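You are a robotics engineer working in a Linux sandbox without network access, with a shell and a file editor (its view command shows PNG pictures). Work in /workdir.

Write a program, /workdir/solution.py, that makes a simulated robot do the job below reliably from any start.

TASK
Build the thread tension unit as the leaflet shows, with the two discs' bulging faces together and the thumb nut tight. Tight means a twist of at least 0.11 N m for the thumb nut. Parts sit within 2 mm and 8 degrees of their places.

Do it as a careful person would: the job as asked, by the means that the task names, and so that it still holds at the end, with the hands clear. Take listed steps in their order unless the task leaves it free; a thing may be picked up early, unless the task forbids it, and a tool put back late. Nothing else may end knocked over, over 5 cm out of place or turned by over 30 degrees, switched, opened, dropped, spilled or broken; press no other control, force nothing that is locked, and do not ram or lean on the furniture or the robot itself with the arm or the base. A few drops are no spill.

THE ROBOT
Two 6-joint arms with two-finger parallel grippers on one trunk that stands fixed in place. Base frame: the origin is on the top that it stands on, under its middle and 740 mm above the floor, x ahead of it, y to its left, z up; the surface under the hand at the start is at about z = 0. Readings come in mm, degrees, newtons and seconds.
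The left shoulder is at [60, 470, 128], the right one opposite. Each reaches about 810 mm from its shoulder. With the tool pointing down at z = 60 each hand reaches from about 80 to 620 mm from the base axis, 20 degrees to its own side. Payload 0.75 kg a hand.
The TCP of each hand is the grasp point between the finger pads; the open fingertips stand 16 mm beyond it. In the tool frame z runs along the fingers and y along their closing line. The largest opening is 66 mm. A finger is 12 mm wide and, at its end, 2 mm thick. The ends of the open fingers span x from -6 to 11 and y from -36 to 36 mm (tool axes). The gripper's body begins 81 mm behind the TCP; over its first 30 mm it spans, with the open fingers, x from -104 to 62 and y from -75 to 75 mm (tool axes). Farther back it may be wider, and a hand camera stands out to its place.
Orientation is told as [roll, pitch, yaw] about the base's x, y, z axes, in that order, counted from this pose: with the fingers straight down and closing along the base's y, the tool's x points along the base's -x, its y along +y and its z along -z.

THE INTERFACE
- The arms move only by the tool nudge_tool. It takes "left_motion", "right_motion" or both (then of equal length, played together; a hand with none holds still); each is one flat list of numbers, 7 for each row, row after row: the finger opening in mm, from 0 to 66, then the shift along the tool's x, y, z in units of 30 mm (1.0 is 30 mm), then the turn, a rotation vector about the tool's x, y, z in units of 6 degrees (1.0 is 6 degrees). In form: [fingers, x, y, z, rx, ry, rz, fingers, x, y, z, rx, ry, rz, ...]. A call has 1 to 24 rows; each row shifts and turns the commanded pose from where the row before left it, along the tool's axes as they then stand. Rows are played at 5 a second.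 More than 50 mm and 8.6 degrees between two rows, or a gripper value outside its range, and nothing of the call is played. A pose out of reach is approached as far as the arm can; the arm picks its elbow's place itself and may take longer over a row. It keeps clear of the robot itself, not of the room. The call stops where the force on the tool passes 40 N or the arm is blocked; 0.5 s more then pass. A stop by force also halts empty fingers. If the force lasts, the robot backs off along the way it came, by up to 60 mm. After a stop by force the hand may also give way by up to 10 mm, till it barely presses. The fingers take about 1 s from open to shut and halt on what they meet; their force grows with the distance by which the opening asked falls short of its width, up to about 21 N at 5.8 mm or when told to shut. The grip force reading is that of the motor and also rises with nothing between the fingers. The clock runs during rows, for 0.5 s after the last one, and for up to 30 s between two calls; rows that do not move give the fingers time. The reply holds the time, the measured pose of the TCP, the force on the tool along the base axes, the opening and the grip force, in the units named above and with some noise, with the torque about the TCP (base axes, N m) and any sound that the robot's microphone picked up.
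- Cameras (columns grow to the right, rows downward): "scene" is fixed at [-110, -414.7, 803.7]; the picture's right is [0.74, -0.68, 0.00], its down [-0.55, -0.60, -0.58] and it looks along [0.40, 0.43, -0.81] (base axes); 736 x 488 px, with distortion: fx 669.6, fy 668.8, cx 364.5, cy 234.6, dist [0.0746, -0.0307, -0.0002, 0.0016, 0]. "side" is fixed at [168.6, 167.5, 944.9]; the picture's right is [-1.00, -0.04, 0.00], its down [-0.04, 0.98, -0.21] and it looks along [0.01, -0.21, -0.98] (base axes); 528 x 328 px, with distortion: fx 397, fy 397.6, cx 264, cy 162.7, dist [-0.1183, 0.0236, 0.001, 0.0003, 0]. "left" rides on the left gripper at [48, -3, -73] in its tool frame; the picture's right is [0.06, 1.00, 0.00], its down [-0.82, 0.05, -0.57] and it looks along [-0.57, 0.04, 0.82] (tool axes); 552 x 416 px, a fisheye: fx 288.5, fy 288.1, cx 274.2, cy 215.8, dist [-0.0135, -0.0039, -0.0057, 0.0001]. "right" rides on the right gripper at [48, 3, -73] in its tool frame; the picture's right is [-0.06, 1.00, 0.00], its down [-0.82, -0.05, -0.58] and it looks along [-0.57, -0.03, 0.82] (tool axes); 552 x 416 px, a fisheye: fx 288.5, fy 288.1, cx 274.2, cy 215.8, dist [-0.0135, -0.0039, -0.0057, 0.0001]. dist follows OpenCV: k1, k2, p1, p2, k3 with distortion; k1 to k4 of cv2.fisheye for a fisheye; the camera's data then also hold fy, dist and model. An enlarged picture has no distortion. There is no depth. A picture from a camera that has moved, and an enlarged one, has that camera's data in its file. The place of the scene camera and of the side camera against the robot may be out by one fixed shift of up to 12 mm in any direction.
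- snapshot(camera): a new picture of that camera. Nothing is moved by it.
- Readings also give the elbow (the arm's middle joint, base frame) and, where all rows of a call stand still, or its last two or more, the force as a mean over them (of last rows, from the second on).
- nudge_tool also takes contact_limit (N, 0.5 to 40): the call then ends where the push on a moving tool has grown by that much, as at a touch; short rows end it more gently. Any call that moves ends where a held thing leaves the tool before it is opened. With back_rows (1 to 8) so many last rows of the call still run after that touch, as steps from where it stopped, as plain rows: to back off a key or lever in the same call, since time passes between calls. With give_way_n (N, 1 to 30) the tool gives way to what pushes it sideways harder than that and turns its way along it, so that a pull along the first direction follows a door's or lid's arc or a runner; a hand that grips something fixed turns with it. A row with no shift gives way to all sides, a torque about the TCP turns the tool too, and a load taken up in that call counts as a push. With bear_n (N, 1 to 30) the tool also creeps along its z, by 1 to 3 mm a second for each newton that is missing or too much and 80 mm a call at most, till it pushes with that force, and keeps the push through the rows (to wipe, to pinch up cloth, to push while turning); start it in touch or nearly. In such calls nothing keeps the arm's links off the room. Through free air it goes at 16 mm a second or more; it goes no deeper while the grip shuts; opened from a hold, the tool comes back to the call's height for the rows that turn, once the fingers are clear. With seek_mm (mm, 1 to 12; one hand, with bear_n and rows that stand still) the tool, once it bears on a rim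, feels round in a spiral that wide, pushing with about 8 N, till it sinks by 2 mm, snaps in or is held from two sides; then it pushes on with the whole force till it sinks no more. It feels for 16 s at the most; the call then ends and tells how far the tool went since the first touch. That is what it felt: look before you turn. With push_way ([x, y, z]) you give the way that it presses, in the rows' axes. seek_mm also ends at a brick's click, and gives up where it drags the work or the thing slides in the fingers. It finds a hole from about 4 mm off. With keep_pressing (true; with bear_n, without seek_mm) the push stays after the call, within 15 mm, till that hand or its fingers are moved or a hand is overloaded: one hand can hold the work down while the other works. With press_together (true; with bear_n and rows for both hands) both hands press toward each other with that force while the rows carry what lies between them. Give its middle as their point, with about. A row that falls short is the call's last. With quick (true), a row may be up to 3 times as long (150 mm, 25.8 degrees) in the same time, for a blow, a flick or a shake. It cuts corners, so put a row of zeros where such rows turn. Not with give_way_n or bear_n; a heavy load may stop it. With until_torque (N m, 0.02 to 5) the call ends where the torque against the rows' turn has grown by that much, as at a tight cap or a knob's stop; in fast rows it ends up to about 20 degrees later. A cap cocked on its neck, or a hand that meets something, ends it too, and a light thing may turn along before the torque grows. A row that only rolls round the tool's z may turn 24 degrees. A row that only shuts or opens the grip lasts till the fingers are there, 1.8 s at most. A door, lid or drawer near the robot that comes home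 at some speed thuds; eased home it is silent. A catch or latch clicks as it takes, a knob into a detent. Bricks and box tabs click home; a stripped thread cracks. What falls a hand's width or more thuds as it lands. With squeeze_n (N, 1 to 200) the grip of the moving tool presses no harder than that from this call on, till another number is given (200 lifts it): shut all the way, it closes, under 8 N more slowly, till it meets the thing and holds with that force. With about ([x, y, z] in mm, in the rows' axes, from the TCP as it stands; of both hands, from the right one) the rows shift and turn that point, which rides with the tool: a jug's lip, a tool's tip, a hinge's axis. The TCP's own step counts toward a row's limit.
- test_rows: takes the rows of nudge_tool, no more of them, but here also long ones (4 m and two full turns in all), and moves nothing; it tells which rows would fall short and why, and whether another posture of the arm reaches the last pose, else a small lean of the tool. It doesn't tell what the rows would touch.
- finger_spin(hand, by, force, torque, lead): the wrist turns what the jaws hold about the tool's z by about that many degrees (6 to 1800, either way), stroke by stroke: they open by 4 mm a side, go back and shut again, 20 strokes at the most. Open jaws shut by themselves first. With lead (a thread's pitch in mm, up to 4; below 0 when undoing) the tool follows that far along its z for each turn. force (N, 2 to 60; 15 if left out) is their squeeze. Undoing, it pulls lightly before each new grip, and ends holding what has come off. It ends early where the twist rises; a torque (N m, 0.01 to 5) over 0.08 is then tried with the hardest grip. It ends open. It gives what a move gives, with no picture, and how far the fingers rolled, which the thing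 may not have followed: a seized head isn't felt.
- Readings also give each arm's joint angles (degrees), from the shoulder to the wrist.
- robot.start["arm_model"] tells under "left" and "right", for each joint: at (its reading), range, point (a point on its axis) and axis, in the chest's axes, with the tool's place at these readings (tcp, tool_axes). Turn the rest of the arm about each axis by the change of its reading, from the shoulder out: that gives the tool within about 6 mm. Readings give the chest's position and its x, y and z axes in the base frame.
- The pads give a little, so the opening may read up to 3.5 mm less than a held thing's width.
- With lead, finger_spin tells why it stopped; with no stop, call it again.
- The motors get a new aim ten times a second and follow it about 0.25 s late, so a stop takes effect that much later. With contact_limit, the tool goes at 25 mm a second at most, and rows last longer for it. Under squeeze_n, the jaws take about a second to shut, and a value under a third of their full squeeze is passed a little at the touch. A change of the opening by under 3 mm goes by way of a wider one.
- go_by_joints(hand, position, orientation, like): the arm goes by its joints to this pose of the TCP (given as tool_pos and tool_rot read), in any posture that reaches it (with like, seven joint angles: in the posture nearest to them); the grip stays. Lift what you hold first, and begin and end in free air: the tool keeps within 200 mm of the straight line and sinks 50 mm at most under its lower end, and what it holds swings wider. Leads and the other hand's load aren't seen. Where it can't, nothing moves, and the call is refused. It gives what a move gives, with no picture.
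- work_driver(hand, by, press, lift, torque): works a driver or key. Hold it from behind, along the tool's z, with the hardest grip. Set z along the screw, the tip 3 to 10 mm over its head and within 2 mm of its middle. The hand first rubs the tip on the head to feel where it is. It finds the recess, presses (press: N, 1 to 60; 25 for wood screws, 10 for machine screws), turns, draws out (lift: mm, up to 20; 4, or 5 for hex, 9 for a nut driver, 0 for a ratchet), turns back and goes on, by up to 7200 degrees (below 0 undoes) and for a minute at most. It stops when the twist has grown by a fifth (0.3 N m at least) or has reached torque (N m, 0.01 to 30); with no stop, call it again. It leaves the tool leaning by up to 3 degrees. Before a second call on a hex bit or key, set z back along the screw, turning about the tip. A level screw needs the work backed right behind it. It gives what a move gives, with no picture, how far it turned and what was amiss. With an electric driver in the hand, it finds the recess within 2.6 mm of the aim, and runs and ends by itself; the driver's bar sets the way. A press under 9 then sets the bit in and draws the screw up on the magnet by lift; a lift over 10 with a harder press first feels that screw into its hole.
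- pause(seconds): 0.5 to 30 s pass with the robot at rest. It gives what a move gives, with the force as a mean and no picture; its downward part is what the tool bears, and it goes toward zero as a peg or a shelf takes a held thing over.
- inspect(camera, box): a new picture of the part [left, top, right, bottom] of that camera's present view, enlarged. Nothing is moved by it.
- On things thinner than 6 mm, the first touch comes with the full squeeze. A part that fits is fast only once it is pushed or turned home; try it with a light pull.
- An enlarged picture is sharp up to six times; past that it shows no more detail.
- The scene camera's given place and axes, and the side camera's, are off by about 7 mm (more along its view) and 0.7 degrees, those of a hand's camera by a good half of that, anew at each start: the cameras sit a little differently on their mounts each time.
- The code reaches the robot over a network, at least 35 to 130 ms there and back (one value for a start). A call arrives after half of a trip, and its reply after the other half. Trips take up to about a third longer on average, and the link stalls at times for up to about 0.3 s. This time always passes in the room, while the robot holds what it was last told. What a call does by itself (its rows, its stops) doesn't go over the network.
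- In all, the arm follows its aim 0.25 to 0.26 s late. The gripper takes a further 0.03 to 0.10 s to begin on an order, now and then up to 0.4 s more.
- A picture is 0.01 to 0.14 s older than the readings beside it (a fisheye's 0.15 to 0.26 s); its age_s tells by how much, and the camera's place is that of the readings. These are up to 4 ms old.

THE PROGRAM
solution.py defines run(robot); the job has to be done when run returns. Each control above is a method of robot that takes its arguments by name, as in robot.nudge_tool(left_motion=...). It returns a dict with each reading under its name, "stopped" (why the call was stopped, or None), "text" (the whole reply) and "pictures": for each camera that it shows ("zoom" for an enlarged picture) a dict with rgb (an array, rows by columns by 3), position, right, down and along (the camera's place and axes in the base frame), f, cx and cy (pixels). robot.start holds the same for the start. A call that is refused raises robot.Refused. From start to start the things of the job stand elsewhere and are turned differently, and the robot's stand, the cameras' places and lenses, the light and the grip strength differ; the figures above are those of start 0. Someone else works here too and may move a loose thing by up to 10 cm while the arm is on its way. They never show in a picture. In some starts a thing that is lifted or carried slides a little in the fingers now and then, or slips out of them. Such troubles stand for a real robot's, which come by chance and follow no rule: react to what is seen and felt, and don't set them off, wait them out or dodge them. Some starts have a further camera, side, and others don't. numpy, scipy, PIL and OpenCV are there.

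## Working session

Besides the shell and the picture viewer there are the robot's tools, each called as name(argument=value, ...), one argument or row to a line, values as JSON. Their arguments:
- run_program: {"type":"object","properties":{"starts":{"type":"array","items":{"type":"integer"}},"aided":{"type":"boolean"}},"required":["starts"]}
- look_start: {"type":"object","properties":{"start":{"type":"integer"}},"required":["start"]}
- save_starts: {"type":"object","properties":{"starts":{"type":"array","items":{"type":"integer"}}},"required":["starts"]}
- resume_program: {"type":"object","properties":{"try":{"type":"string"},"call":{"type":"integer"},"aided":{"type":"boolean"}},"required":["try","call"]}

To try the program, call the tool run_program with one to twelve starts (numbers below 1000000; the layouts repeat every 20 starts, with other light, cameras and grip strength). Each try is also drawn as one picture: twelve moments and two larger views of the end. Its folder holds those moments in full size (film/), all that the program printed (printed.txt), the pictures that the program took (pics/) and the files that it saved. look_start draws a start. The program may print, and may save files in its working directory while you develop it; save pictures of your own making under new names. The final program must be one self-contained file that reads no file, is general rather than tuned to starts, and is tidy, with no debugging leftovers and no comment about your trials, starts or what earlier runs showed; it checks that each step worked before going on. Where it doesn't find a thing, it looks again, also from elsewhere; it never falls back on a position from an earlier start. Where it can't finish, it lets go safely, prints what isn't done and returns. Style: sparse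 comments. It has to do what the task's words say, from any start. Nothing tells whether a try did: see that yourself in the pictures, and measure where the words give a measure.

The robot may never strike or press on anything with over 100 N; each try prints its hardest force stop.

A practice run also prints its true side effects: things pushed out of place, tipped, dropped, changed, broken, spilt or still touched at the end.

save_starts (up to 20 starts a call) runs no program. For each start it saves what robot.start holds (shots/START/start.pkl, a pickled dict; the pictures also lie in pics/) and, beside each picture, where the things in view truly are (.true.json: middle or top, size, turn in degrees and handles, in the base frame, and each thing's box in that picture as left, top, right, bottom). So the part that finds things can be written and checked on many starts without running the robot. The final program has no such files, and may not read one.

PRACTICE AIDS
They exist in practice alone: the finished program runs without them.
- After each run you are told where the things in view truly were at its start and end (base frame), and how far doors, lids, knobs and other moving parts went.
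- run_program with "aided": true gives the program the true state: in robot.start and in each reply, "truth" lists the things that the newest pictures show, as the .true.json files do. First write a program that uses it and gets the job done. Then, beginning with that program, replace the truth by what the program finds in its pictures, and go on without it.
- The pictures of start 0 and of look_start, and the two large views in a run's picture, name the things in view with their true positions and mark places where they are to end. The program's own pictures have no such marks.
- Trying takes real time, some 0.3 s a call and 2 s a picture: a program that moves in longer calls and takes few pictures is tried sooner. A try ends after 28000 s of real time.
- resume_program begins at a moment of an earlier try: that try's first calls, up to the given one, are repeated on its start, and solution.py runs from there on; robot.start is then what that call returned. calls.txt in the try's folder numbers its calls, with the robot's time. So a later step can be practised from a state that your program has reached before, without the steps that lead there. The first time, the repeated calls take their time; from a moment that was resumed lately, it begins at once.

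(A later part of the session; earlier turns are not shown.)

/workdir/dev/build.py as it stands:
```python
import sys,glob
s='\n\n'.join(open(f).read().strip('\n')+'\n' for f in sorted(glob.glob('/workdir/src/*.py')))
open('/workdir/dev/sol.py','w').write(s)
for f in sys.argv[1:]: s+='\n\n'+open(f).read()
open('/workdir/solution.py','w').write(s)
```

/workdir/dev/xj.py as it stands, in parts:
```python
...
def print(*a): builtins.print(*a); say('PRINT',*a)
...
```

```bash
cd /workdir && cat src/70_build.py; cat dev/xj.py
```

```text
# ---------------------------------------------------------------- the job

TIGHT, TWISTS = .11, (.1, .115, .13, .14, .15, .15, .16)
SWING = 125
# The points of the tool that are set on a part's middle: the pads' middle, and near the wrist's axis for spinning.
PADS, AXLE = TIPS - EX * .7, np.array([.6, 0, TIPS[2]])


class Job(Workplace):
    def __init__(self, robot):
        super().__init__(robot)
        self.carrier, self.held, self.held_share, self.misses = None, None, 1., 0

    # ------------------------------------------------------------ taking and putting down

    def hover(self, arm, part, R):
        """Holds the open hand over a part and gives a close-up of it."""
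        self.call_in(arm)
        above = tool_with(PADS, middle_of(part, self.places[part]) + UP * (height_of(part) / 2 + 12), R)
        arm.land(above, opening_for(part, 11), via=route(arm, arm.pose, above), learn=1.)
        self.sight(arm)
        return arm.close_up()

    def recognise(self, view, part):
        """Makes sure of a part in a close-up and measures its place."""
        guess, search, least = Pose(self.places[part].p), 12, .58
        found = [s for s in find_parts(view, (guess.p[:2] - 22, guess.p[:2] + 22), self.holder)
                 if s.part is kind_of(part) and norm((s.place - guess.p)[:2]) < 25]
        if found:
            guess, search, least = Pose(max(found, key=first).place), 6, .45
            if part is SPRING:
                earlier = self.sightings[part]
                R = spring_attitude([(view, guess.p + UP * 9), (earlier.view, earlier.place + UP * 9)])
                guess = Pose(guess.p + UP * 9 - R[:, 2] * 9, R)
        fit = fit_part(view, part, guess, search, 3., 5. if lies(guess) else .6)
        if fit.share < least or (kind_of(part) is LOWER_DISC and disc_side(view, fit.pose) is not part):
            self.refuted.append((part, self.sightings[part].place))
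            raise Trouble("the %s is not where it was seen" % part.name)
        self.places[part] = at_rest(view, part, fit)

    def grasp(self, arm, part, tips, R):
        """Grips a part and lifts it. Where the fingertips must go down to its support, they feel for that."""
        floor = support_at(tips) + 5 * abs(R[2, 0])
        feel = tips[2] < floor + 1
        pose = tool_with(AXLE if part is NUT else PADS, np.r_[tips[:2], floor - 4] if feel else tips, R)
        opening = opening_for(part, 11 if self.clearance(pose.moved(UP * 4 * feel), opening_for(part, 11), part) > 8 else 7)
        self.failed_grips.append(pose)
        for attempt in range(8):
            miss = arm.land(pose, opening, learn=0. if feel else .7, blocked=4.)
            if miss[2] > 4 + 6 * feel and attempt:
                raise Trouble("something is in the way at the " + part.name)
            if miss[2] < 10 if feel else np.all(np.abs(miss @ R) < np.array([.7 if part is NUT else 1.2, 1.5, .8]) + .1 * attempt):
                break
        if feel:
            arm.slide(arm.pose)
        self.carrier, self.held, self.held_share = arm, arm.pose.inv() @ self.places.pop(part), .83
        arm.set_fingers(0)
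        self.check_grip(part)
        arm.slide(arm.pose.moved(UP * 20))
        self.check_grip(part)
        self.failed_grips.pop()

    def grips(self, part):
        return abs(self.carrier.opening + 1.5 - 2 * radius_of(part)) < 3.2

    def check_grip(self, part):
        if not self.grips(part):
            raise Trouble("the %s is not in the fingers" % part.name)

    def pick(self, part):
        """Takes a part up so that it can go on to the stud, if need be by way of another place."""
        for _ in range(5):
            arm, R, onward = self.plan(part, self.places[part].p + UP * part.grip)
            self.recognise(self.hover(arm, part, R), part)
            if lies(self.places[part]):
                self.stand_up(part)
                continue
            self.grasp(arm, part, self.places[part].p + UP * (part.grip + .6), R)
            if onward:
                return
            self.set_down(part, lean_of(arm.pose))
        raise Trouble("the %s could not be taken up" % part.name)

    def stand_up(self, part):
        """Grips a lying part with the hand leaning one way and sets it down leaning the other.

        Where there is no room for that, the part is only laid in a better place.
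        """
        place, options = self.places[part], []
        tips, yaw = middle_of(part, place), heading(place.R[:, 2])
        for arm in self.arms:
            for way, *leans in ((0, -38, 47), (180, 47, -38), (0, -30, 47), (180, 39, -38), (0, 0, 0), (180, 0, 0)):
                R = attitude(yaw + way, leans[0])
                score = self.rate(arm, tool_with(PADS, tips + R[:, 2] * 4, R), opening_for(part), part)
                options.append((score + abs(leans[0] - leans[1]), arm, R, leans[1]))
        score, arm, R, last_lean = max(options, key=first)
        if score == -np.inf:
            raise Trouble("no hand can get at the lying " + part.name)
        view = self.hover(arm, part, R)
        fit = fit_part(view, part, place, 12, 2., 5.)
        if fit.share < .4:
            raise Trouble("the %s is not where it was seen" % part.name)
        place = self.places[part] = at_rest(view, part, fit)
        middle = middle_of(part, place) - place.R[:, 2] * 3
        self.grasp(arm, part, middle + R[:, 2] * (middle[2] - support_at(middle) - 5 * abs(R[2, 0])) / -R[2, 2], R)
        self.set_down(part, last_lean)

    def set_down(self, part, lean):
        """Puts the held part on a free place of the mat from which a hand can take it on to the stud."""
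        arm, opening, options = self.carrier, opening_for(part), []
        for x, y in grid(np.arange(-80., 121, 40), np.arange(-240., 241, 40)):
            spot = np.array([x, y, MAT_Z])
            room = min(gap_to_holder(spot, self.holder), *norm(spot[:2] - PEGS), *(norm(spot - p.p) for p in self.places.values()))
            if room > 45:
                score, R = self.best_attitude(arm, spot + UP * 5, lean, opening)
                options.append((score - norm(spot - arm.pose.p) / 100, spot, R))
        for _, spot, R in sorted(options, key=first, reverse=True):
            if R is not None and self.plan(part, spot + UP * part.grip)[2]:
                break
        else:
            raise Trouble("there is no free place for the " + part.name)
        above = tool_with(self.held.p, spot + UP * 20, R)
        arm.land(above, via=route(arm, arm.pose, above), learn=1.)
        self.sight(arm)
        self.see_held(arm.close_up(), part, 4)
        arm.slide(arm.pose.moved(-UP * (underside(part, arm.pose @ self.held) - MAT_Z + 4)), step=2.)
        self.places[part] = Pose([*(arm.pose @ self.held.p)[:2], MAT_Z])
        self.let_go(opening, 40)
        self.sightings[part] = Sighting(1., part, self.places[part].p, arm.close_up())

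    def let_go(self, opening, rise):
        arm, self.carrier = self.carrier, None
        arm.set_fingers(opening)
        arm.slide(arm.pose.moved(UP * rise), step=12.)

    # ------------------------------------------------------------ on to the stud

    def see_held(self, view, part, search):
        self.check_grip(part)
        arm = self.carrier
        guess = arm.pose @ self.held
        fit, doubt = fit_part(view, part, guess, search, 1.5), 2.
        if fit.share < self.held_share - .1:
            other = fit_tilted(view, part, guess, arm.pose)
            # A small tilt may only seem to fit better, most of all with the spring's uneven outline.
            tilted = tilt_of(guess.R.T @ other.pose.R[:, 2]) > (14 if part is SPRING else 5)
            if other.share > fit.share + (.07 if tilted else .15) and (tilted or part is not SPRING or fit.share < .5):
                fit, doubt = other, 5.
        if fit.share < .4:
            raise Trouble("the %s is not seen in the fingers" % part.name)
        self.held, self.held_share = arm.pose.inv() @ weighed(view, part, fit, guess.p[2], doubt), fit.share

    def off_stud(self):
        return self.carrier.pose @ self.held.p - self.stud_tip()

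    def stud_tip(self):
        """Where to aim. Depth is what the camera judges worst, so after a miss that is varied."""
        ahead = turn(UP * self.carrier.bearing(self.holder.p)) @ EX
        return self.holder.p + UP * STUD_TOP + ahead * (0, 1.2, -1.2)[self.misses % 3]

    def over_stud(self, height, roll):
        """The pose of the tool that holds the part upright over the stud's tip."""
        R = attitude(self.carrier.bearing(self.holder.p) + roll)
        axis = R @ self.held.R[:, 2]
        R = turn_between(axis, UP) @ R if tilt_of(axis) > 3 else R
        return tool_with(self.held.p, self.stud_tip() + UP * height, R)

    def align(self, part, roll):
        arm = self.carrier
        high = self.over_stud(14, roll)
        arm.land(high, via=route(arm, arm.pose, high), learn=1.)
        self.sight(arm)
        wide, near = arm.lens.seen_from(arm.pose @ arm.camera), arm.close_up()
        self.see_held(near, part, 4)
        if not self.sight_holder(arm, [wide, near], 5., (30, 20, 12, 6, 4, 2)):
            raise Trouble("the holder is not where it was seen")
        for attempt in range(30):
            miss, allowed = arm.land(self.over_stud(2.8, roll), learn=.7 if attempt < 3 else .35), .55 + .03 * attempt
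            if norm(miss[:2]) < allowed + .2:
                near = arm.close_up()
                self.see_held(near, part, 1.5)
                if self.sight_holder(arm, [near], 1., (8, 5, 3, 2)) and norm(self.off_stud()[:2]) < allowed:
                    return
        raise Trouble("the %s could not be lined up with the stud" % part.name)

    def put_over(self, part, depth):
        arm = self.carrier
        for _ in range(3):
            arm.dip(self.off_stud()[2] + depth)
            self.see_held(arm.close_up(), part, 3)
            if norm(self.off_stud()[:2]) > 2.5:
                break
            if self.off_stud()[2] < 1.5 - depth:
                return
        self.misses += 1
        raise Trouble("the %s did not go over the stud" % part.name)

    def thread(self, part):
        arm = self.carrier
        self.align(part, 0)
        self.put_over(part, 14 if part is DIAL else 6)
        R = self.over_stud(0, 0).R
        tips = TIPS + grid([-5., 5.], [-radius_of(part) - 6, radius_of(part) + 6], [0.])
        low = max(part.seat + .8, part.ledge + 1.5 - ((tips - self.held.p) @ R[2]).min())
        arm.slide(tool_with(self.held.p, self.holder.p + UP * low, R))
        self.let_go(opening_for(part), max(15., STUD_TOP + 12 - (arm.pose @ TIPS)[2]))
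        for roll in (70, -20, None):
            if self.is_seated(arm, part):
                return
            if roll is not None:
                arm = self.look_again(part, roll)
        raise Trouble("the %s is not seated on the stud" % part.name)

    def look_again(self, part, roll):
        """Brings an upright hand over the stud. A spring may stand on the cup's rim, so it is centred on the way."""
        def pose_for(arm, z):
            return tool_with(PADS, self.holder.p + UP * z, attitude(arm.bearing(self.holder.p) + roll))

        arm = max(self.arms, key=lambda a: a.spare_reach(pose_for(a, TRAVEL_Z)))
        self.call_in(arm)
        above = pose_for(arm, STUD_TOP + 10)
        arm.land(above, 40, via=route(arm, arm.pose, above), learn=1.)
        self.sight(arm)
        if part is SPRING and self.sight_holder(arm, [arm.close_up()], 3., (20, 12, 6, 4, 2)):
            arm.land(pose_for(arm, part.ledge + 4))
            arm.set_fingers(2 * radius_of(part) - 2)
            arm.set_fingers(40)
            arm.slide(above, step=12.)
        return arm

    def is_seated(self, arm, part):
        view = arm.close_up()
        self.sight_holder(arm, [view], 2., (12, 6, 4, 2))
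        seat = self.holder.moved(UP * part.seat)
        view = view.seen_from(seat.inv() @ arm.pose @ arm.camera)
        if part is SPRING:
            def blue(*heights):
                X = np.vstack([circle(6, z, 36, None, 1., view.pose.p, (30, 70)).X for z in heights])
                return blueness(view, sample(view.image, view.project(X)[None])).mean()
            return blue(*np.arange(11, 16, .5)) > .3 and blue(*np.arange(28, 33, .5)) < .58
        fit = fit_part(view, part, Pose(), 2.5, 1.)
        return fit.share > .58 and norm(fit.pose.p[:2]) < 3 and abs(fit.pose.p[2]) < 3.5

    # ------------------------------------------------------------ the thumb nut

    def see_nut(self, arm, nut):
        view = arm.close_up()
        fit = fit_part(view, NUT, Pose(nut), 6, 1.)
        if fit.share < .35 or not NUT.seat - 4 < fit.pose.p[2] < STUD_TOP + 2:
            raise Trouble("the thumb nut is not on the stud")
        nut = weighed(view, NUT, fit, nut[2], 2.5).p
        self.holder.p[:2] = nut[:2]
        return nut

    def regrip(self, arm, nut, pads):
        """Sets the open fingers round the nut, unless they are there already."""
        R, tips = attitude(heading(-arm.pose.R[:, 0])), nut + UP * 5.5
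        for attempt in range(10):
            miss = arm.pose @ pads - tips
            if norm(miss[:2]) < .7 + .06 * attempt and abs(miss[2]) < 1.3:
                return
            arm.land(tool_with(pads, tips, R), 40, learn=.5)

    def spin(self, arm, wait):
        """A long stroke about the wrist's axis; tells whether the nut turned freely."""
        arm.aim = arm.aim.moved(-UP * .5)
        free = arm.roll(arm.wrist + SWING, 0, wait, until_torque=.08)
        arm.roll(arm.wrist - SWING, 32, 2)
        return free

    def wrench(self, arm, twist):
        """A short stroke with the nut in the middle of the pads; tells whether the nut took the twist."""
        arm.roll(4, 32, 0)
        arm.play([], 0, rest=6)
        centre = PADS * (1, 1, 0)
        stroke = [arm.aim @ Pose(centre - turn(UP * a) @ centre, turn(UP * a)) for a in range(3, 37, 3)]
        taken = not arm.play(stroke, rest=0, until_torque=twist) and "torque" in arm.stopped
        arm.roll(arm.wrist - SWING, 32, 2)
        return taken

    def screw_on(self):
        """Runs the nut down and tightens it step by step; gives the twist that it took."""
        arm = self.carrier
        self.align(NUT, SWING)
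        arm.dip(self.off_stud()[2] + 5)
        nut, self.carrier = np.r_[self.holder.p[:2], STUD_TOP - 4], None
        firm, taken, slips = not self.spin(arm, 0), [0.], 0
        for _ in range(40):
            nut = self.see_nut(arm, nut)
            if firm and nut[2] < NUT.seat + 2:
                self.regrip(arm, nut, PADS)
                twist = TWISTS[len(taken) - 1]
                if self.wrench(arm, twist):
                    taken.append(twist)
                else:
                    firm, slips = len(taken) > 1, slips + 1
                if len(taken) > len(TWISTS) or slips > (1 if taken[-1] > TIGHT else 6):
                    break
            else:
                self.regrip(arm, nut, AXLE)
                firm = not self.spin(arm, 4)
                nut = nut - UP * .7 * (not firm)
        arm.slide(arm.pose.moved(UP * 30), step=12.)
        return taken[-1]

    # ------------------------------------------------------------ all of it

    def mount(self, part):
        if self.carrier is None:
            if part not in self.places:
                self.survey(part)
            self.pick(part)
        if part is not NUT:
            return self.thread(part)
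        twist = self.screw_on()
        print("The thumb nut took a twist of %.2f N m%s." % (twist, "" if twist >= TIGHT else ", which is not tight"))

    def recover(self, part):
        """Draws the hands back, keeping a part that is still held, and forgets what may have moved."""
        if self.carrier is not None and not self.grips(part):
            self.carrier = None
        for arm in self.arms:
            arm.lag = np.clip(arm.lag, -1.5, 1.5)
            if not arm.parked:
                if arm is not self.carrier:
                    arm.set_fingers(max(arm.opening, opening_for(part)))
                arm.slide(raised(arm.pose), step=12.)
        if self.carrier is None:
            self.places.pop(part, None)
        else:
            self.survey()

    def build(self):
        while self.loose:
            part, failures, self.misses = self.loose[0], 0, 0
            while True:
                try:
                    if failures:
                        self.recover(part)
                    self.mount(part)
                    break
                except Trouble as trouble:
                    failures += 1
                    if failures > 5:
                        raise
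                    print("Once more, as %s." % trouble)
            self.loose.remove(part)

    def leave(self):
        if self.carrier is not None and self.grips(self.loose[0]):
            self.set_down(self.loose[0], lean_of(self.carrier.pose))
        for arm in self.arms:
            if not arm.parked:
                arm.set_fingers(max(arm.opening, 40))
                self.park(arm)


def run(robot):
    job = Job(robot)
    for step in (job.build, job.leave):
        try:
            step()
        except Trouble as trouble:
            print("Stopped, as %s." % trouble)
    if job.loose:
        print("Not done: " + ", ".join(part.name for part in job.loose))
import pickle, time, builtins, traceback
np.set_printoptions(precision=2, suppress=True, linewidth=200)
LOG=[]; CTX={'part':'','step':''}
TRACE=open('trace.txt','w')
def say(*a): builtins.print(*a,file=TRACE); TRACE.flush()
def print(*a): builtins.print(*a); say('PRINT',*a)
NAMES={LOWER_DISC:'tension disc',UPPER_DISC:'tension disc',CUP:'spring cup',SPRING:'beehive spring',WASHER:'stop washer',DIAL:'numbered dial',NUT:'thumb nut'}
def pk(P): return (P.p.copy(),P.R.copy())
def keep(v,**kw):
    w=copy.copy(v); w.image=cv2.imencode('.png',v.image.astype(np.uint8))[1]; w.pose=pk(v.pose); v.index=len(LOG)
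    LOG.append(dict(view=w.__dict__,call=JOB.robot.n,**CTX,**kw)); return v
class Spy:
    def __init__(s,robot): s.robot=robot; s.start=robot.start; s.Refused=robot.Refused; s.t=0; s.truth=robot.start.get('truth'); s.n=0
    def __getattr__(s,name):
        def call(**kw):
            r=getattr(s.robot,name)(**kw); s.n+=1; s.t=r.get('t',s.t); s.last=r
            if r.get('truth'): s.truth=r['truth']
            if r.get('stopped'): say('    STOP',name,r['stopped'][:110])
            for l in r.get('text','').split('\n'):
                if name=='nudge_tool' and l.strip() and not l.startswith(('t:','left','right','chest','truth','stopped')) and not r.get('stopped'): say('    TEXT',l[:200])
            for k in r:
                if 'sound' in k and r[k]: say('    SOUND',r[k])
            return r
        return call
def wrap(cls,name,after=None,step=False):
    f=getattr(cls,name)
    def g(*a,**k):
        old=CTX['step']
        if step: CTX['step']=name; say('  >',name,'call',JOB.robot.n,'t %.0f'%JOB.robot.t)
        try: r=f(*a,**k)
        finally: CTX['step']=old
        if after: after(r,*a,**k)
        return r
    setattr(cls,name,g)
def true_of(name):
    T=JOB.robot.truth or []
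    if isinstance(T,dict): T=T.get('things',[])
    return [(t.get('centre'),t.get('yaw'),t.get('tilt')) for t in T if name in t['name']]
def armpic(kind): return lambda v,A: keep(v,kind=kind,side=A.side,pose=pk(A.pose),read=pk(A.read),camera=pk(A.camera),op=A.opening,truth=A.robot.truth,holder=pk(JOB.holder),board=pk(A.board),t=A.robot.t)
wrap(Arm,'picture',armpic('wide')); wrap(Arm,'close_up',armpic('near'))
wrap(Workplace,'enlarged',lambda v,J,cam,*a: keep(v,kind='tile',side=cam,truth=J.robot.truth,holder=pk(J.holder),board=pk(J.board)))
wrap(Arm,'land',lambda r,A,*a,**k: say('    land',r))
wrap(Arm,'dip',lambda r,A,d: say('    dip %.1f tips'%d,A.pose@TIPS-JOB.holder.p))
wrap(Arm,'slide',lambda r,A,p,**k: say('    slide miss',A.pose.p-p.p,'op',A.opening))
wrap(Workplace,'sight',lambda f,J,A,*a: say('    sight %.2f n%d'%(f.share,f.count),'shift',A.shift,turn_of(A.twist),'sd',f.sd))
wrap(Workplace,'sight_holder',lambda ok,J,A,*a: say('    holder',ok,J.holder.p[:2],'%.1f'%heading(J.holder.R[:,0]),'z %.2f'%A.shift[2],turn_of(A.twist)))
wrap(Workplace,'plan',lambda r,J,part,tips: CTX['step']!='set_down' and say('   plan',r[0].side,'roll %.0f lean %.0f'%(wrapped(heading(-r[1][:,0])-r[0].bearing(tips)),lean_of(Pose(R=r[1]))),r[2],'room %.0f'%J.clearance(tool_with(TIPS,tips,r[1]),opening_for(part),part)))
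wrap(Workplace,'survey',lambda r,J,*a: say('   found',J.holder.p[:2],{p.name:(np.round(s.place).tolist(),round(float(s.score),2)) for p,s in J.sightings.items()}),step=True)
wrap(Workplace,'calibrate',step=True)
for n in ('hover','recognise','grasp','stand_up','align','thread','look_again','set_down','screw_on','recover','leave'): wrap(Job,n,step=True)
wrap(Job,'is_seated',lambda r,*a: say('   seated',r),step=True)
wrap(Job,'spin',lambda r,J,A,w: say('   spin free',r,'wrist %.0f'%A.wrist))
wrap(Job,'wrench',lambda r,J,A,t: say('   wrench',t,r))
def held_truth(r,J,v,part,s):
    P=J.carrier.pose@J.held; c=J.board@middle_of(part,P); T=true_of(NAMES[part]); T=min(T,key=lambda t:norm(np.array(t[0])-c)) if T else None
    say('    held',J.held.p-TIPS,'axis',J.held.R[:2,2],'true',T,'holder',true_of('holder'),'off',J.off_stud())
wrap(Job,'see_held',held_truth)
wrap(Job,'see_nut',lambda r,J,A,n: say('   nut',r,'true',true_of('thumb nut'),'holder',true_of('holder')))
_fp=fit_part
def fit_part(view,part,guess,search,*a,**k):
    f=_fp(view,part,guess,search,*a,**k)
    if sys._getframe(1).f_code.co_name in ('find_parts','hole_share') or (sys._getframe(1).f_code.co_name=='fit_tilted' and search>1): return f
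    say('    fit#%d %s %.2f'%(view.index,CTX['step'],f.share),'at',f.pose.p-JOB.holder.p,'d',f.pose.p-guess.p,'tilt %.1f'%tilt_of(f.pose.R[:,2]))
    LOG[view.index].setdefault('fits',[]).append(dict(name=part.name,guess=pk(guess),search=search,pose=pk(f.pose),share=f.share,cam=pk(view.pose))); return f
import sys
_ff=find_fingertips
def find_fingertips(v,op):
    f=_ff(v,op); say('    tips',f.pose.p,'%.2f'%f.share); return f
_m=Job.mount
def mount(J,part):
    CTX['part']=part.name; say('==',part.name,'t',J.robot.t,'call',J.robot.n,'at',J.places.get(part,Pose()).p); return _m(J,part)
Job.mount=mount
_init=Job.__init__
def init(J,robot):
    global JOB
    JOB=J; _init(J,robot)
Job.__init__=init
_run=run
def run(robot):
    t0=time.time()
    try: _run(Spy(robot))
    except Exception: say(traceback.format_exc()); builtins.print(traceback.format_exc()[-400:])
    finally:
        pickle.dump(LOG,open('log.pkl','wb')); print('left',len(JOB.loose),'pics',len(LOG),'t %.0f'%JOB.robot.t,'real %.0f'%(time.time()-t0))
```

```bash
cd /workdir && python3 dev/build.py dev/xj.py && cd /tmp && python3 - <<'E'
import ast,builtins,sys
src=open('/workdir/dev/sol.py').read()
tree=ast.parse(src)
import symtable
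def walk(t,glob):
    for s in t.get_symbols():
        if s.is_global() and s.is_referenced() and s.get_name() not in glob and not hasattr(builtins,s.get_name()):
            print('undefined',s.get_name(),'in',t.get_name())
    for c in t.get_children(): walk(c,glob)
t=symtable.symtable(src,'sol','exec')
glob={s.get_name() for s in t.get_symbols() if s.is_assigned() or s.is_imported()}
walk(t,glob)
exec(compile(open('/workdir/solution.py').read(),'s','exec'),{})
print('ok')
E
```

```text
ok
```

run_program(
  starts=[47,54,48,40,52,50,55,56,57,58],
  aided=true,
)

```text
start 47: the program ran to its end; ended at 508 s after 296 calls; force stops 0; side effects: none; picture: runs/024_start47/film.png
truly, at the start (base frame, mm): tension disc middle [270.0, -125.0, 21.0], turned -90.0 degrees; tension disc middle [260.0, 195.0, 21.0], turned -90.0 degrees; spring cup middle [325.0, -50.0, 21.0], turned -90.0 degrees; beehive spring middle [162.0, 229.0, 7.0], turned 100.0 degrees; stop washer middle [370.0, -135.0, 20.0], turned -90.0 degrees; numbered dial middle [430.0, -24.0, 18.0], turned -92.0 degrees; thumb nut middle [145.0, 0.0, 7.0], turned 63.0 degrees; tension stud holder middle [320.0, 70.0, 51.0], turned -90.0 degrees; tension unit job board middle [345.0, 70.0, 13.0], turned -90.0 degrees; tension unit leaflet middle [619.0, 60.0, 133.0], turned -89.0 degrees
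truly, at the end (base frame, mm): tension disc middle [313.0, 68.0, 48.0], turned -93.0 degrees; tension disc middle [314.0, 68.0, 50.0], turned -96.0 degrees; spring cup middle [313.0, 69.0, 56.0], turned -97.0 degrees; numbered dial middle [313.0, 68.0, 73.0], turned -89.0 degrees; thumb nut middle [313.0, 68.0, 86.0], turned -177.0 degrees; white mailer left inner wall middle [183.0, -666.0, 2.0], turned to 0.0 degrees (shut 90.0, open 0.0); white mailer left wall top middle [183.0, -695.0, 2.0], turned to 0.0 degrees (shut 90.0, open 0.0); white mailer left back ear middle [262.0, -731.0, 2.0], turned to 0.0 degrees (shut 90.0, open 0.0); white mailer left lid wing middle [343.0, -744.0, 2.0], turned to 0.0 degrees (shut 90.0, open 0.0); white mailer left outer wall middle [183.0, -725.0, 2.0], turned to -0.0 degrees (shut 90.0, open 0.0); white mailer left front ear middle [104.0, -732.0, 2.0], turned to -0.0 degrees (shut 90.0, open 0.0); white mailer lid middle [342.0, -835.0, 2.0], turned to -0.0 degrees (shut 90.0, open 0.0)
truly, parts that move: white mailer left inner wall turns from 90 (shut) to 0 (open) degrees: 0 at the start, 0 to 0 on the way, 0 at the end; white mailer left wall top turns from 90 (shut) to 0 (open) degrees: 0 at the start, 0 to 0 on the way, 0 at the end; white mailer left back ear turns from 90 (shut) to 0 (open) degrees: 0 at the start, 0 to 0 on the way, 0 at the end; white mailer left lid wing turns from 90 (shut) to 0 (open) degrees: 0 at the start, 0 to 0 on the way, 0 at the end; white mailer left outer wall turns from 90 (shut) to 0 (open) degrees: -0 at the start, -0 to -0 on the way, -0 at the end; white mailer left front ear turns from 90 (shut) to 0 (open) degrees: -0 at the start, -0 to -0 on the way, -0 at the end; white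 mailer lid turns from 90 (shut) to 0 (open) degrees: -0 at the start, -0 to -0 on the way, -0 at the end; white mailer back wall turns from 90 (shut) to 0 (open) degrees: -0 at the start, -0 to -0 on the way, -0 at the end
The thumb nut took a twist of 0.15 N m.
left 0 pics 99 t 508 real 885

start 54: the program ran to its end; ended at 605 s after 337 calls; force stops 0; side effects: none; picture: runs/024_start54/film.png
truly, at the start (base frame, mm): tension disc middle [270.0, -125.0, 21.0], turned -90.0 degrees; tension disc middle [260.0, 195.0, 21.0], turned -90.0 degrees; spring cup middle [325.0, -50.0, 21.0], turned -90.0 degrees; beehive spring middle [229.0, 71.0, 20.0], turned 169.0 degrees; stop washer middle [370.0, -135.0, 20.0], turned -90.0 degrees; numbered dial middle [200.0, 144.0, 18.0], turned 140.0 degrees; thumb nut middle [426.0, -70.0, 18.0], turned 64.0 degrees; tension stud holder middle [320.0, 70.0, 51.0], turned -90.0 degrees; tension unit job board middle [345.0, 70.0, 13.0], turned -90.0 degrees; tension unit leaflet middle [609.0, 134.0, 133.0], turned -90.0 degrees
truly, at the end (base frame, mm): tension disc middle [323.0, 74.0, 48.0], turned -78.0 degrees; tension disc middle [323.0, 74.0, 50.0], turned -83.0 degrees; spring cup middle [323.0, 75.0, 56.0], turned -83.0 degrees; beehive spring middle [323.0, 74.0, 63.0], turned 143.0 degrees; stop washer middle [323.0, 73.0, 73.0], turned -98.0 degrees; numbered dial middle [323.0, 74.0, 73.0], turned 157.0 degrees; thumb nut middle [323.0, 74.0, 86.0], turned 75.0 degrees; white mailer left inner wall middle [183.0, -666.0, 2.0], turned to 0.0 degrees (shut 90.0, open 0.0); white mailer left back ear middle [262.0, -732.0, 2.0], turned to 0.0 degrees (shut 90.0, open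 0.0); white mailer left wall top middle [183.0, -695.0, 2.0], turned to 0.0 degrees (shut 90.0, open 0.0); white mailer left lid wing middle [343.0, -744.0, 2.0], turned to 0.0 degrees (shut 90.0, open 0.0); white mailer left outer wall middle [183.0, -725.0, 2.0], turned to -0.0 degrees (shut 90.0, open 0.0); white mailer left front ear middle [103.0, -732.0, 2.0], turned to -0.0 degrees (shut 90.0, open 0.0); white mailer lid middle [342.0, -835.0, 2.0], turned to -0.0 degrees (shut 90.0, open 0.0); white mailer back wall middle [263.0, -835.0, 2.0], turned to -0.0 degrees (shut 90.0, open 0.0); white mailer tuck flap middle [417.0, -835.0, 2.0], turned to -0.0 degrees (shut 90.0, open 0.0)
truly, parts that move: white mailer left inner wall turns from 90 (shut) to 0 (open) degrees: 0 at the start, 0 to 0 on the way, 0 at the end; white mailer left wall top turns from 90 (shut) to 0 (open) degrees: 0 at the start, 0 to 0 on the way, 0 at the end; white mailer left back ear turns from 90 (shut) to 0 (open) degrees: 0 at the start, 0 to 0 on the way, 0 at the end; white mailer left lid wing turns from 90 (shut) to 0 (open) degrees: 0 at the start, 0 to 0 on the way, 0 at the end; white mailer left outer wall turns from 90 (shut) to 0 (open) degrees: -0 at the start, -0 to -0 on the way, -0 at the end; white mailer left front ear turns from 90 (shut) to 0 (open) degrees: -0 at the start, -0 to -0 on the way, -0 at the end; white mailer lid turns from 90 (shut) to 0 (open) degrees: -0 at the start, -0 to -0 on the way, -0 at the end; white mailer back wall turns from 90 (shut) to 0 (open) degrees: -0 at the start, -0 to -0 on the way, -0 at the end
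The thumb nut took a twist of 0.16 N m.
left 0 pics 103 t 605 real 1009

start 48: the program ran to its end; ended at 490 s after 278 calls; force stops 0; side effects: none; picture: runs/024_start48/film.png
truly, at the start (base frame, mm): tension disc middle [220.0, -175.0, 21.0], turned -90.0 degrees; tension disc middle [210.0, 145.0, 21.0], turned -90.0 degrees; spring cup middle [275.0, -100.0, 21.0], turned -90.0 degrees; beehive spring middle [404.0, 21.0, 20.0], turned -32.0 degrees; stop washer middle [320.0, -185.0, 20.0], turned -90.0 degrees; numbered dial middle [220.0, 221.0, 18.0], turned -103.0 degrees; thumb nut middle [146.0, 150.0, 18.0], turned -128.0 degrees; tension stud holder middle [270.0, 20.0, 51.0], turned -90.0 degrees; tension unit job board middle [295.0, 20.0, 13.0], turned -90.0 degrees; tension unit leaflet middle [562.0, 38.0, 133.0], turned -90.0 degrees
truly, at the end (base frame, mm): tension disc middle [270.0, 21.0, 48.0], turned -80.0 degrees; tension disc middle [270.0, 21.0, 50.0], turned -94.0 degrees; spring cup middle [270.0, 21.0, 56.0], turned -83.0 degrees; numbered dial middle [270.0, 20.0, 73.0], turned -110.0 degrees; thumb nut middle [270.0, 21.0, 86.0], turned -14.0 degrees; white mailer left inner wall middle [133.0, -716.0, 2.0], turned to 0.0 degrees (shut 90.0, open 0.0); white mailer left lid wing middle [293.0, -794.0, 2.0], turned to 0.0 degrees (shut 90.0, open 0.0); white mailer left back ear middle [212.0, -781.0, 2.0], turned to 0.0 degrees (shut 90.0, open 0.0); white mailer left wall top middle [133.0, -745.0, 2.0], turned to 0.0 degrees (shut 90.0, open 0.0); white mailer left outer wall middle [133.0, -775.0, 2.0], turned to -0.0 degrees (shut 90.0, open 0.0)
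truly, parts that move: white mailer left inner wall turns from 90 (shut) to 0 (open) degrees: 0 at the start, 0 to 0 on the way, 0 at the end; white mailer left lid wing turns from 90 (shut) to 0 (open) degrees: 0 at the start, 0 to 0 on the way, 0 at the end; white mailer left back ear turns from 90 (shut) to 0 (open) degrees: 0 at the start, 0 to 0 on the way, 0 at the end; white mailer left wall top turns from 90 (shut) to 0 (open) degrees: 0 at the start, 0 to 0 on the way, 0 at the end; white mailer left outer wall turns from 90 (shut) to 0 (open) degrees: -0 at the start, -0 to -0 on the way, -0 at the end
The thumb nut took a twist of 0.16 N m.
left 0 pics 82 t 490 real 833

start 40: the program ran to its end; ended at 482 s after 286 calls; force stops 0; side effects: none; picture: runs/024_start40/film.png
truly, at the start (base frame, mm): tension disc middle [170.0, -175.0, 21.0], turned -90.0 degrees; tension disc middle [160.0, 145.0, 21.0], turned -90.0 degrees; spring cup middle [225.0, -100.0, 21.0], turned -90.0 degrees; beehive spring middle [74.0, 76.0, 9.0], turned -148.0 degrees; stop washer middle [270.0, -185.0, 20.0], turned -90.0 degrees; numbered dial middle [299.0, 223.0, 18.0], turned 26.0 degrees; thumb nut middle [314.0, 161.0, 18.0], turned 36.0 degrees; tension unit leaflet middle [515.0, 20.0, 133.0], turned -90.0 degrees; tension stud holder middle [220.0, 20.0, 51.0], turned -90.0 degrees; tension unit job board middle [245.0, 20.0, 13.0], turned -90.0 degrees
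truly, at the end (base frame, mm): tension disc middle [219.0, 22.0, 48.0], turned -95.0 degrees; tension disc middle [220.0, 22.0, 50.0], turned -87.0 degrees; spring cup middle [219.0, 22.0, 56.0], turned -78.0 degrees; beehive spring middle [220.0, 22.0, 63.0], turned 68.0 degrees; stop washer middle [219.0, 22.0, 73.0], turned -79.0 degrees; numbered dial middle [220.0, 22.0, 73.0], turned 2.0 degrees; thumb nut middle [219.0, 21.0, 86.0], turned 141.0 degrees; white mailer left lid wing middle [243.0, -794.0, 2.0], turned to 0.0 degrees (shut 90.0, open 0.0); white mailer left inner wall middle [83.0, -716.0, 2.0], turned to 0.0 degrees (shut 90.0, open 0.0); white mailer left back ear middle [162.0, -782.0, 2.0], turned to 0.0 degrees (shut 90.0, open 0.0); white mailer left wall top middle [83.0, -745.0, 2.0], turned to 0.0 degrees (shut 90.0, open 0.0)
truly, parts that move: white mailer left lid wing turns from 90 (shut) to 0 (open) degrees: 0 at the start, 0 to 0 on the way, 0 at the end; white mailer left inner wall turns from 90 (shut) to 0 (open) degrees: 0 at the start, 0 to 0 on the way, 0 at the end; white mailer left wall top turns from 90 (shut) to 0 (open) degrees: 0 at the start, 0 to 0 on the way, 0 at the end; white mailer left back ear turns from 90 (shut) to 0 (open) degrees: 0 at the start, 0 to 0 on the way, 0 at the end
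Once more, as the spring is not where it was seen.
The thumb nut took a twist of 0.12 N m.
left 0 pics 109 t 482 real 871

start 52: the program ran to its end; ended at 543 s after 312 calls; force stops 0; side effects: none; picture: runs/024_start52/film.png
truly, at the start (base frame, mm): tension disc middle [170.0, -125.0, 21.0], turned -90.0 degrees; tension disc middle [160.0, 195.0, 21.0], turned -90.0 degrees; spring cup middle [225.0, -50.0, 21.0], turned -90.0 degrees; beehive spring middle [59.0, 144.0, 9.0], turned -68.0 degrees; stop washer middle [270.0, -135.0, 20.0], turned -90.0 degrees; numbered dial middle [368.0, -17.0, 18.0], turned 4.0 degrees; thumb nut middle [292.0, -181.0, 18.0], turned 25.0 degrees; tension unit leaflet middle [517.0, 76.0, 133.0], turned -88.0 degrees; tension stud holder middle [220.0, 70.0, 51.0], turned -90.0 degrees; tension unit job board middle [245.0, 70.0, 13.0], turned -90.0 degrees
truly, at the end (base frame, mm): tension disc middle [220.0, 72.0, 48.0], turned -94.0 degrees; tension disc middle [220.0, 71.0, 50.0], turned -83.0 degrees; spring cup middle [220.0, 71.0, 56.0], turned -83.0 degrees; beehive spring middle [220.0, 71.0, 63.0], turned -122.0 degrees; stop washer middle [220.0, 72.0, 73.0], turned -109.0 degrees; numbered dial middle [220.0, 72.0, 73.0], turned 74.0 degrees; thumb nut middle [220.0, 72.0, 86.0], turned 119.0 degrees; white mailer left lid wing middle [243.0, -744.0, 2.0], turned to 0.0 degrees (shut 90.0, open 0.0); white mailer left back ear middle [162.0, -732.0, 2.0], turned to 0.0 degrees (shut 90.0, open 0.0); white mailer left inner wall middle [83.0, -666.0, 2.0], turned to 0.0 degrees (shut 90.0, open 0.0); white mailer left wall top middle [83.0, -695.0, 2.0], turned to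 0.0 degrees (shut 90.0, open 0.0); white mailer left outer wall middle [83.0, -725.0, 2.0], turned to -0.0 degrees (shut 90.0, open 0.0); white mailer tuck flap middle [317.0, -835.0, 2.0], turned to -0.0 degrees (shut 90.0, open 0.0); white mailer lid middle [242.0, -835.0, 2.0], turned to -0.0 degrees (shut 90.0, open 0.0)
truly, parts that move: white mailer left lid wing turns from 90 (shut) to 0 (open) degrees: 0 at the start, 0 to 0 on the way, 0 at the end; white mailer tuck flap turns from 90 (shut) to 0 (open) degrees: -0 at the start, -0 to -0 on the way, -0 at the end; white mailer lid turns from 90 (shut) to 0 (open) degrees: -0 at the start, -0 to -0 on the way, -0 at the end; white mailer left back ear turns from 90 (shut) to 0 (open) degrees: 0 at the start, 0 to 0 on the way, 0 at the end; white mailer left inner wall turns from 90 (shut) to 0 (open) degrees: 0 at the start, 0 to 0 on the way, 0 at the end; white mailer left outer wall turns from 90 (shut) to 0 (open) degrees: -0 at the start, -0 to -0 on the way, -0 at the end; white mailer left wall top turns from 90 (shut) to 0 (open) degrees: 0 at the start, 0 to 0 on the way, 0 at the end
The thumb nut took a twist of 0.16 N m.
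left 0 pics 93 t 543 real 928

start 50: the program ran to its end; ended at 512 s after 281 calls; force stops 0; side effects: none; picture: runs/024_start50/film.png
truly, at the start (base frame, mm): tension disc middle [270.0, -175.0, 21.0], turned -90.0 degrees; tension disc middle [260.0, 145.0, 21.0], turned -90.0 degrees; spring cup middle [325.0, -100.0, 21.0], turned -90.0 degrees; beehive spring middle [237.0, -49.0, 20.0], turned -60.0 degrees; stop washer middle [370.0, -185.0, 20.0], turned -90.0 degrees; numbered dial middle [469.0, 40.0, 18.0], turned -14.0 degrees; thumb nut middle [436.0, 103.0, 18.0], turned 98.0 degrees; tension stud holder middle [320.0, 20.0, 51.0], turned -90.0 degrees; tension unit job board middle [345.0, 20.0, 13.0], turned -90.0 degrees; tension unit leaflet middle [611.0, 54.0, 133.0], turned -91.0 degrees
truly, at the end (base frame, mm): tension disc middle [320.0, 20.0, 48.0], turned -88.0 degrees; tension disc middle [321.0, 20.0, 50.0], turned -88.0 degrees; spring cup middle [321.0, 21.0, 56.0], turned -89.0 degrees; beehive spring middle [320.0, 21.0, 63.0], turned -60.0 degrees; stop washer middle [320.0, 20.0, 73.0], turned -100.0 degrees; numbered dial middle [321.0, 20.0, 73.0], turned -26.0 degrees; thumb nut middle [321.0, 20.0, 86.0], turned -139.0 degrees; white mailer left inner wall middle [183.0, -716.0, 2.0], turned to 0.0 degrees (shut 90.0, open 0.0); white mailer left wall top middle [183.0, -745.0, 2.0], turned to 0.0 degrees (shut 90.0, open 0.0); white mailer left back ear middle [262.0, -782.0, 2.0], turned to 0.0 degrees (shut 90.0, open 0.0); white mailer left lid wing middle [343.0, -794.0, 2.0], turned to 0.0 degrees (shut 90.0, open 0.0); white mailer left outer wall middle [183.0, -775.0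, 2.0], turned to -0.0 degrees (shut 90.0, open 0.0)
truly, parts that move: white mailer left inner wall turns from 90 (shut) to 0 (open) degrees: 0 at the start, 0 to 0 on the way, 0 at the end; white mailer left wall top turns from 90 (shut) to 0 (open) degrees: 0 at the start, 0 to 0 on the way, 0 at the end; white mailer left back ear turns from 90 (shut) to 0 (open) degrees: 0 at the start, 0 to 0 on the way, 0 at the end; white mailer left lid wing turns from 90 (shut) to 0 (open) degrees: 0 at the start, 0 to 0 on the way, 0 at the end; white mailer left outer wall turns from 90 (shut) to 0 (open) degrees: -0 at the start, -0 to -0 on the way, -0 at the end; white mailer left front ear turns from 90 (shut) to 0 (open) degrees: -0 at the start, -0 to -0 on the way, -0 at the end
The thumb nut took a twist of 0.16 N m.
left 0 pics 84 t 512 real 862

start 55: the program ran to its end; ended at 317 s after 236 calls; force stops 0; side effects: none; picture: runs/024_start55/film.png
truly, at the start (base frame, mm): tension disc middle [170.0, -125.0, 21.0], turned -90.0 degrees; tension disc middle [160.0, 195.0, 21.0], turned -90.0 degrees; spring cup middle [225.0, -50.0, 21.0], turned -90.0 degrees; beehive spring middle [267.0, 289.0, 20.0], turned 36.0 degrees; stop washer middle [270.0, -135.0, 20.0], turned -90.0 degrees; numbered dial middle [222.0, 147.0, 18.0], turned 121.0 degrees; thumb nut middle [335.0, 149.0, 18.0], turned 64.0 degrees; tension stud holder middle [220.0, 70.0, 51.0], turned -90.0 degrees; tension unit leaflet middle [520.0, 99.0, 133.0], turned -89.0 degrees; tension unit job board middle [245.0, 70.0, 13.0], turned -90.0 degrees
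truly, at the end (base frame, mm): tension disc middle [172.0, -16.0, 13.0], turned 3.0 degrees; tension disc middle [160.0, 195.0, 21.0], turned -90.0 degrees; spring cup middle [223.0, -49.0, 23.0], turned -93.0 degrees; beehive spring middle [267.0, 289.0, 20.0], turned 36.0 degrees; stop washer middle [270.0, -135.0, 20.0], turned -90.0 degrees; numbered dial middle [222.0, 147.0, 18.0], turned 121.0 degrees; thumb nut middle [335.0, 149.0, 18.0], turned 64.0 degrees; white mailer left lid wing middle [243.0, -744.0, 2.0], turned to 0.0 degrees (shut 90.0, open 0.0); white mailer left back ear middle [162.0, -732.0, 2.0], turned to 0.0 degrees (shut 90.0, open 0.0); white mailer left inner wall middle [83.0, -666.0, 2.0], turned to 0.0 degrees (shut 90.0, open 0.0); white mailer left wall top middle [83.0, -695.0, 2.0], turned to 0.0 degrees (shut 90.0, open 0.0); white mailer left outer wall middle [83.0, -725.0, 2.0], turned to -0.0 degrees (shut 90.0, open 0.0); white mailer tuck flap middle [317.0, -835.0, 2.0], turned to -0.0 degrees (shut 90.0, open 0.0)
truly, parts that move: white mailer left lid wing turns from 90 (shut) to 0 (open) degrees: 0 at the start, 0 to 0 on the way, 0 at the end; white mailer left inner wall turns from 90 (shut) to 0 (open) degrees: 0 at the start, 0 to 0 on the way, 0 at the end; white mailer left wall top turns from 90 (shut) to 0 (open) degrees: 0 at the start, 0 to 0 on the way, 0 at the end; white mailer left outer wall turns from 90 (shut) to 0 (open) degrees: -0 at the start, -0 to -0 on the way, -0 at the end; white mailer lid turns from 90 (shut) to 0 (open) degrees: -0 at the start, -0 to -0 on the way, -0 at the end; white mailer left back ear turns from 90 (shut) to 0 (open) degrees: 0 at the start, 0 to 0 on the way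, 0 at the end; white mailer tuck flap turns from 90 (shut) to 0 (open) degrees: -0 at the start, -0 to -0 on the way, -0 at the end
Once more, as the lower disc could not be lined up with the stud.
Once more, as the lower disc could not be lined up with the stud.
Once more, as the lower disc could not be lined up with the stud.
Once more, as the holder is not where it was seen.
Once more, as the right arm was stopped.
Stopped, as something is in the way at the lower disc.
Not done: lower disc, upper disc, spring cup, spring, stop washer, dial, thumb nut
left 7 pics 111 t 317 real 593

start 56: the program ran to its end; ended at 450 s after 258 calls; force stops 0; side effects: none; picture: runs/024_start56/film.png
truly, at the start (base frame, mm): tension disc middle [270.0, -125.0, 21.0], turned -90.0 degrees; tension disc middle [260.0, 195.0, 21.0], turned -90.0 degrees; spring cup middle [325.0, -50.0, 21.0], turned -90.0 degrees; beehive spring middle [204.0, 239.0, 20.0], turned 70.0 degrees; stop washer middle [370.0, -135.0, 20.0], turned -90.0 degrees; numbered dial middle [209.0, 79.0, 18.0], turned -6.0 degrees; thumb nut middle [314.0, 160.0, 18.0], turned 74.0 degrees; tension stud holder middle [320.0, 70.0, 51.0], turned -90.0 degrees; tension unit job board middle [345.0, 70.0, 13.0], turned -90.0 degrees; tension unit leaflet middle [620.0, 35.0, 133.0], turned -90.0 degrees
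truly, at the end (base frame, mm): tension disc middle [315.0, 69.0, 48.0], turned -90.0 degrees; tension disc middle [316.0, 69.0, 50.0], turned -93.0 degrees; spring cup middle [315.0, 70.0, 56.0], turned -92.0 degrees; beehive spring middle [315.0, 70.0, 63.0], turned 63.0 degrees; stop washer middle [315.0, 70.0, 73.0], turned -54.0 degrees; numbered dial middle [315.0, 69.0, 73.0], turned 5.0 degrees; thumb nut middle [315.0, 70.0, 86.0], turned -148.0 degrees; white mailer left inner wall middle [183.0, -666.0, 2.0], turned to 0.0 degrees (shut 90.0, open 0.0); white mailer left wall top middle [183.0, -695.0, 2.0], turned to 0.0 degrees (shut 90.0, open 0.0); white mailer left back ear middle [262.0, -731.0, 2.0], turned to 0.0 degrees (shut 90.0, open 0.0); white mailer left lid wing middle [343.0, -744.0, 2.0], turned to 0.0 degrees (shut 90.0, open 0.0); white mailer left outer wall middle [183.0, -725.0, 2.0], turned to -0.0 degrees (shut 90.0, open 0.0); white mailer left front ear middle [104.0, -732.0, 2.0], turned to -0.0 degrees (shut 90.0, open 0.0); white mailer lid middle [342.0, -835.0, 2.0], turned to -0.0 degrees (shut 90.0, open 0.0); white mailer back wall middle [263.0, -835.0, 2.0], turned to -0.0 degrees (shut 90.0, open 0.0); tension stud holder middle [315.0, 70.0, 51.0], turned -96.0 degrees
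truly, parts that move: white mailer left inner wall turns from 90 (shut) to 0 (open) degrees: 0 at the start, 0 to 0 on the way, 0 at the end; white mailer left back ear turns from 90 (shut) to 0 (open) degrees: 0 at the start, 0 to 0 on the way, 0 at the end; white mailer left lid wing turns from 90 (shut) to 0 (open) degrees: 0 at the start, 0 to 0 on the way, 0 at the end; white mailer left outer wall turns from 90 (shut) to 0 (open) degrees: -0 at the start, -0 to -0 on the way, -0 at the end; white mailer lid turns from 90 (shut) to 0 (open) degrees: -0 at the start, -0 to -0 on the way, -0 at the end; white mailer back wall turns from 90 (shut) to 0 (open) degrees: -0 at the start, -0 to -0 on the way, -0 at the end; white mailer tuck flap turns from 90 (shut) to 0 (open) degrees: -0 at the start, -0 to -0 on the way, -0 at the end; white mailer left wall top turns from 90 (shut) to 0 (open) degrees: 0 at the start, 0 to 0 on the way, 0 at the end
The thumb nut took a twist of 0.16 N m.
left 0 pics 86 t 450 real 788

start 57: the program ran to its end; ended at 630 s after 365 calls; force stops 0; side effects: none; picture: runs/024_start57/film.png
truly, at the start (base frame, mm): tension disc middle [170.0, -125.0, 21.0], turned -90.0 degrees; tension disc middle [160.0, 195.0, 21.0], turned -90.0 degrees; spring cup middle [225.0, -50.0, 21.0], turned -90.0 degrees; beehive spring middle [128.0, 44.0, 20.0], turned -173.0 degrees; stop washer middle [270.0, -135.0, 20.0], turned -90.0 degrees; numbered dial middle [341.0, 207.0, 18.0], turned 125.0 degrees; thumb nut middle [303.0, 11.0, 18.0], turned -65.0 degrees; tension unit leaflet middle [513.0, 48.0, 133.0], turned -91.0 degrees; tension stud holder middle [220.0, 70.0, 51.0], turned -90.0 degrees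; tension unit job board middle [245.0, 70.0, 13.0], turned -90.0 degrees
truly, at the end (base frame, mm): tension disc middle [216.0, 73.0, 48.0], turned -94.0 degrees; tension disc middle [217.0, 72.0, 50.0], turned -87.0 degrees; spring cup middle [217.0, 72.0, 56.0], turned -88.0 degrees; beehive spring middle [217.0, 72.0, 63.0], turned 90.0 degrees; stop washer middle [217.0, 73.0, 73.0], turned -90.0 degrees; numbered dial middle [217.0, 73.0, 73.0], turned 116.0 degrees; thumb nut middle [217.0, 73.0, 86.0], turned 13.0 degrees; white mailer left lid wing middle [243.0, -744.0, 2.0], turned to 0.0 degrees (shut 90.0, open 0.0); white mailer left back ear middle [162.0, -732.0, 2.0], turned to 0.0 degrees (shut 90.0, open 0.0); white mailer left inner wall middle [83.0, -666.0, 2.0], turned to 0.0 degrees (shut 90.0, open 0.0); white mailer left wall top middle [83.0, -695.0, 2.0], turned to 0.0 degrees (shut 90.0, open 0.0); white mailer left outer wall middle [83.0, -725.0, 2.0], turned to -0.0 degrees (shut 90.0, open 0.0); white mailer tuck flap middle [317.0, -835.0, 2.0], turned to -0.0 degrees (shut 90.0, open 0.0); white mailer lid middle [242.0, -835.0, 2.0], turned to -0.0 degrees (shut 90.0, open 0.0)
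truly, parts that move: white mailer left lid wing turns from 90 (shut) to 0 (open) degrees: 0 at the start, 0 to 0 on the way, 0 at the end; white mailer left back ear turns from 90 (shut) to 0 (open) degrees: 0 at the start, 0 to 0 on the way, 0 at the end; white mailer left inner wall turns from 90 (shut) to 0 (open) degrees: 0 at the start, 0 to 0 on the way, 0 at the end; white mailer left wall top turns from 90 (shut) to 0 (open) degrees: 0 at the start, 0 to 0 on the way, 0 at the end; white mailer left outer wall turns from 90 (shut) to 0 (open) degrees: -0 at the start, -0 to -0 on the way, -0 at the end; white mailer tuck flap turns from 90 (shut) to 0 (open) degrees: -0 at the start, -0 to -0 on the way, -0 at the end; white mailer lid turns from 90 (shut) to 0 (open) degrees: -0 at the start, -0 to -0 on the way, -0 at the end
Once more, as the upper disc is not where it was seen.
The thumb nut took a twist of 0.15 N m.
left 0 pics 120 t 630 real 1073

start 58: the program ran to its end; ended at 531 s after 291 calls; force stops 0; side effects: none; picture: runs/024_start58/film.png
truly, at the start (base frame, mm): tension disc middle [220.0, -175.0, 21.0], turned -90.0 degrees; tension disc middle [210.0, 145.0, 21.0], turned -90.0 degrees; spring cup middle [275.0, -100.0, 21.0], turned -90.0 degrees; beehive spring middle [160.0, 85.0, 20.0], turned -92.0 degrees; stop washer middle [320.0, -185.0, 20.0], turned -90.0 degrees; numbered dial middle [178.0, 198.0, 18.0], turned 88.0 degrees; thumb nut middle [419.0, 71.0, 18.0], turned 27.0 degrees; tension stud holder middle [270.0, 20.0, 51.0], turned -90.0 degrees; tension unit job board middle [295.0, 20.0, 13.0], turned -90.0 degrees; tension unit leaflet middle [565.0, 20.0, 133.0], turned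 -90.0 degrees
truly, at the end (base frame, mm): tension disc middle [273.0, 24.0, 48.0], turned -77.0 degrees; tension disc middle [273.0, 25.0, 50.0], turned -91.0 degrees; spring cup middle [273.0, 24.0, 56.0], turned -79.0 degrees; numbered dial middle [273.0, 24.0, 73.0], turned 84.0 degrees; thumb nut middle [273.0, 24.0, 86.0], turned 169.0 degrees; white mailer left inner wall middle [133.0, -716.0, 2.0], turned to 0.0 degrees (shut 90.0, open 0.0); white mailer left lid wing middle [293.0, -794.0, 2.0], turned to 0.0 degrees (shut 90.0, open 0.0); white mailer left back ear middle [212.0, -781.0, 2.0], turned to 0.0 degrees (shut 90.0, open 0.0); white mailer left wall top middle [133.0, -745.0, 2.0], turned to 0.0 degrees (shut 90.0, open 0.0); white mailer left outer wall middle [133.0, -775.0, 2.0], turned to -0.0 degrees (shut 90.0, open 0.0)
truly, parts that move: white mailer left inner wall turns from 90 (shut) to 0 (open) degrees: 0 at the start, 0 to 0 on the way, 0 at the end; white mailer left lid wing turns from 90 (shut) to 0 (open) degrees: 0 at the start, 0 to 0 on the way, 0 at the end; white mailer left back ear turns from 90 (shut) to 0 (open) degrees: 0 at the start, 0 to 0 on the way, 0 at the end; white mailer left wall top turns from 90 (shut) to 0 (open) degrees: 0 at the start, 0 to 0 on the way, 0 at the end; white mailer left outer wall turns from 90 (shut) to 0 (open) degrees: -0 at the start, -0 to -0 on the way, -0 at the end
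The thumb nut took a twist of 0.14 N m.
left 0 pics 86 t 531 real 901
```

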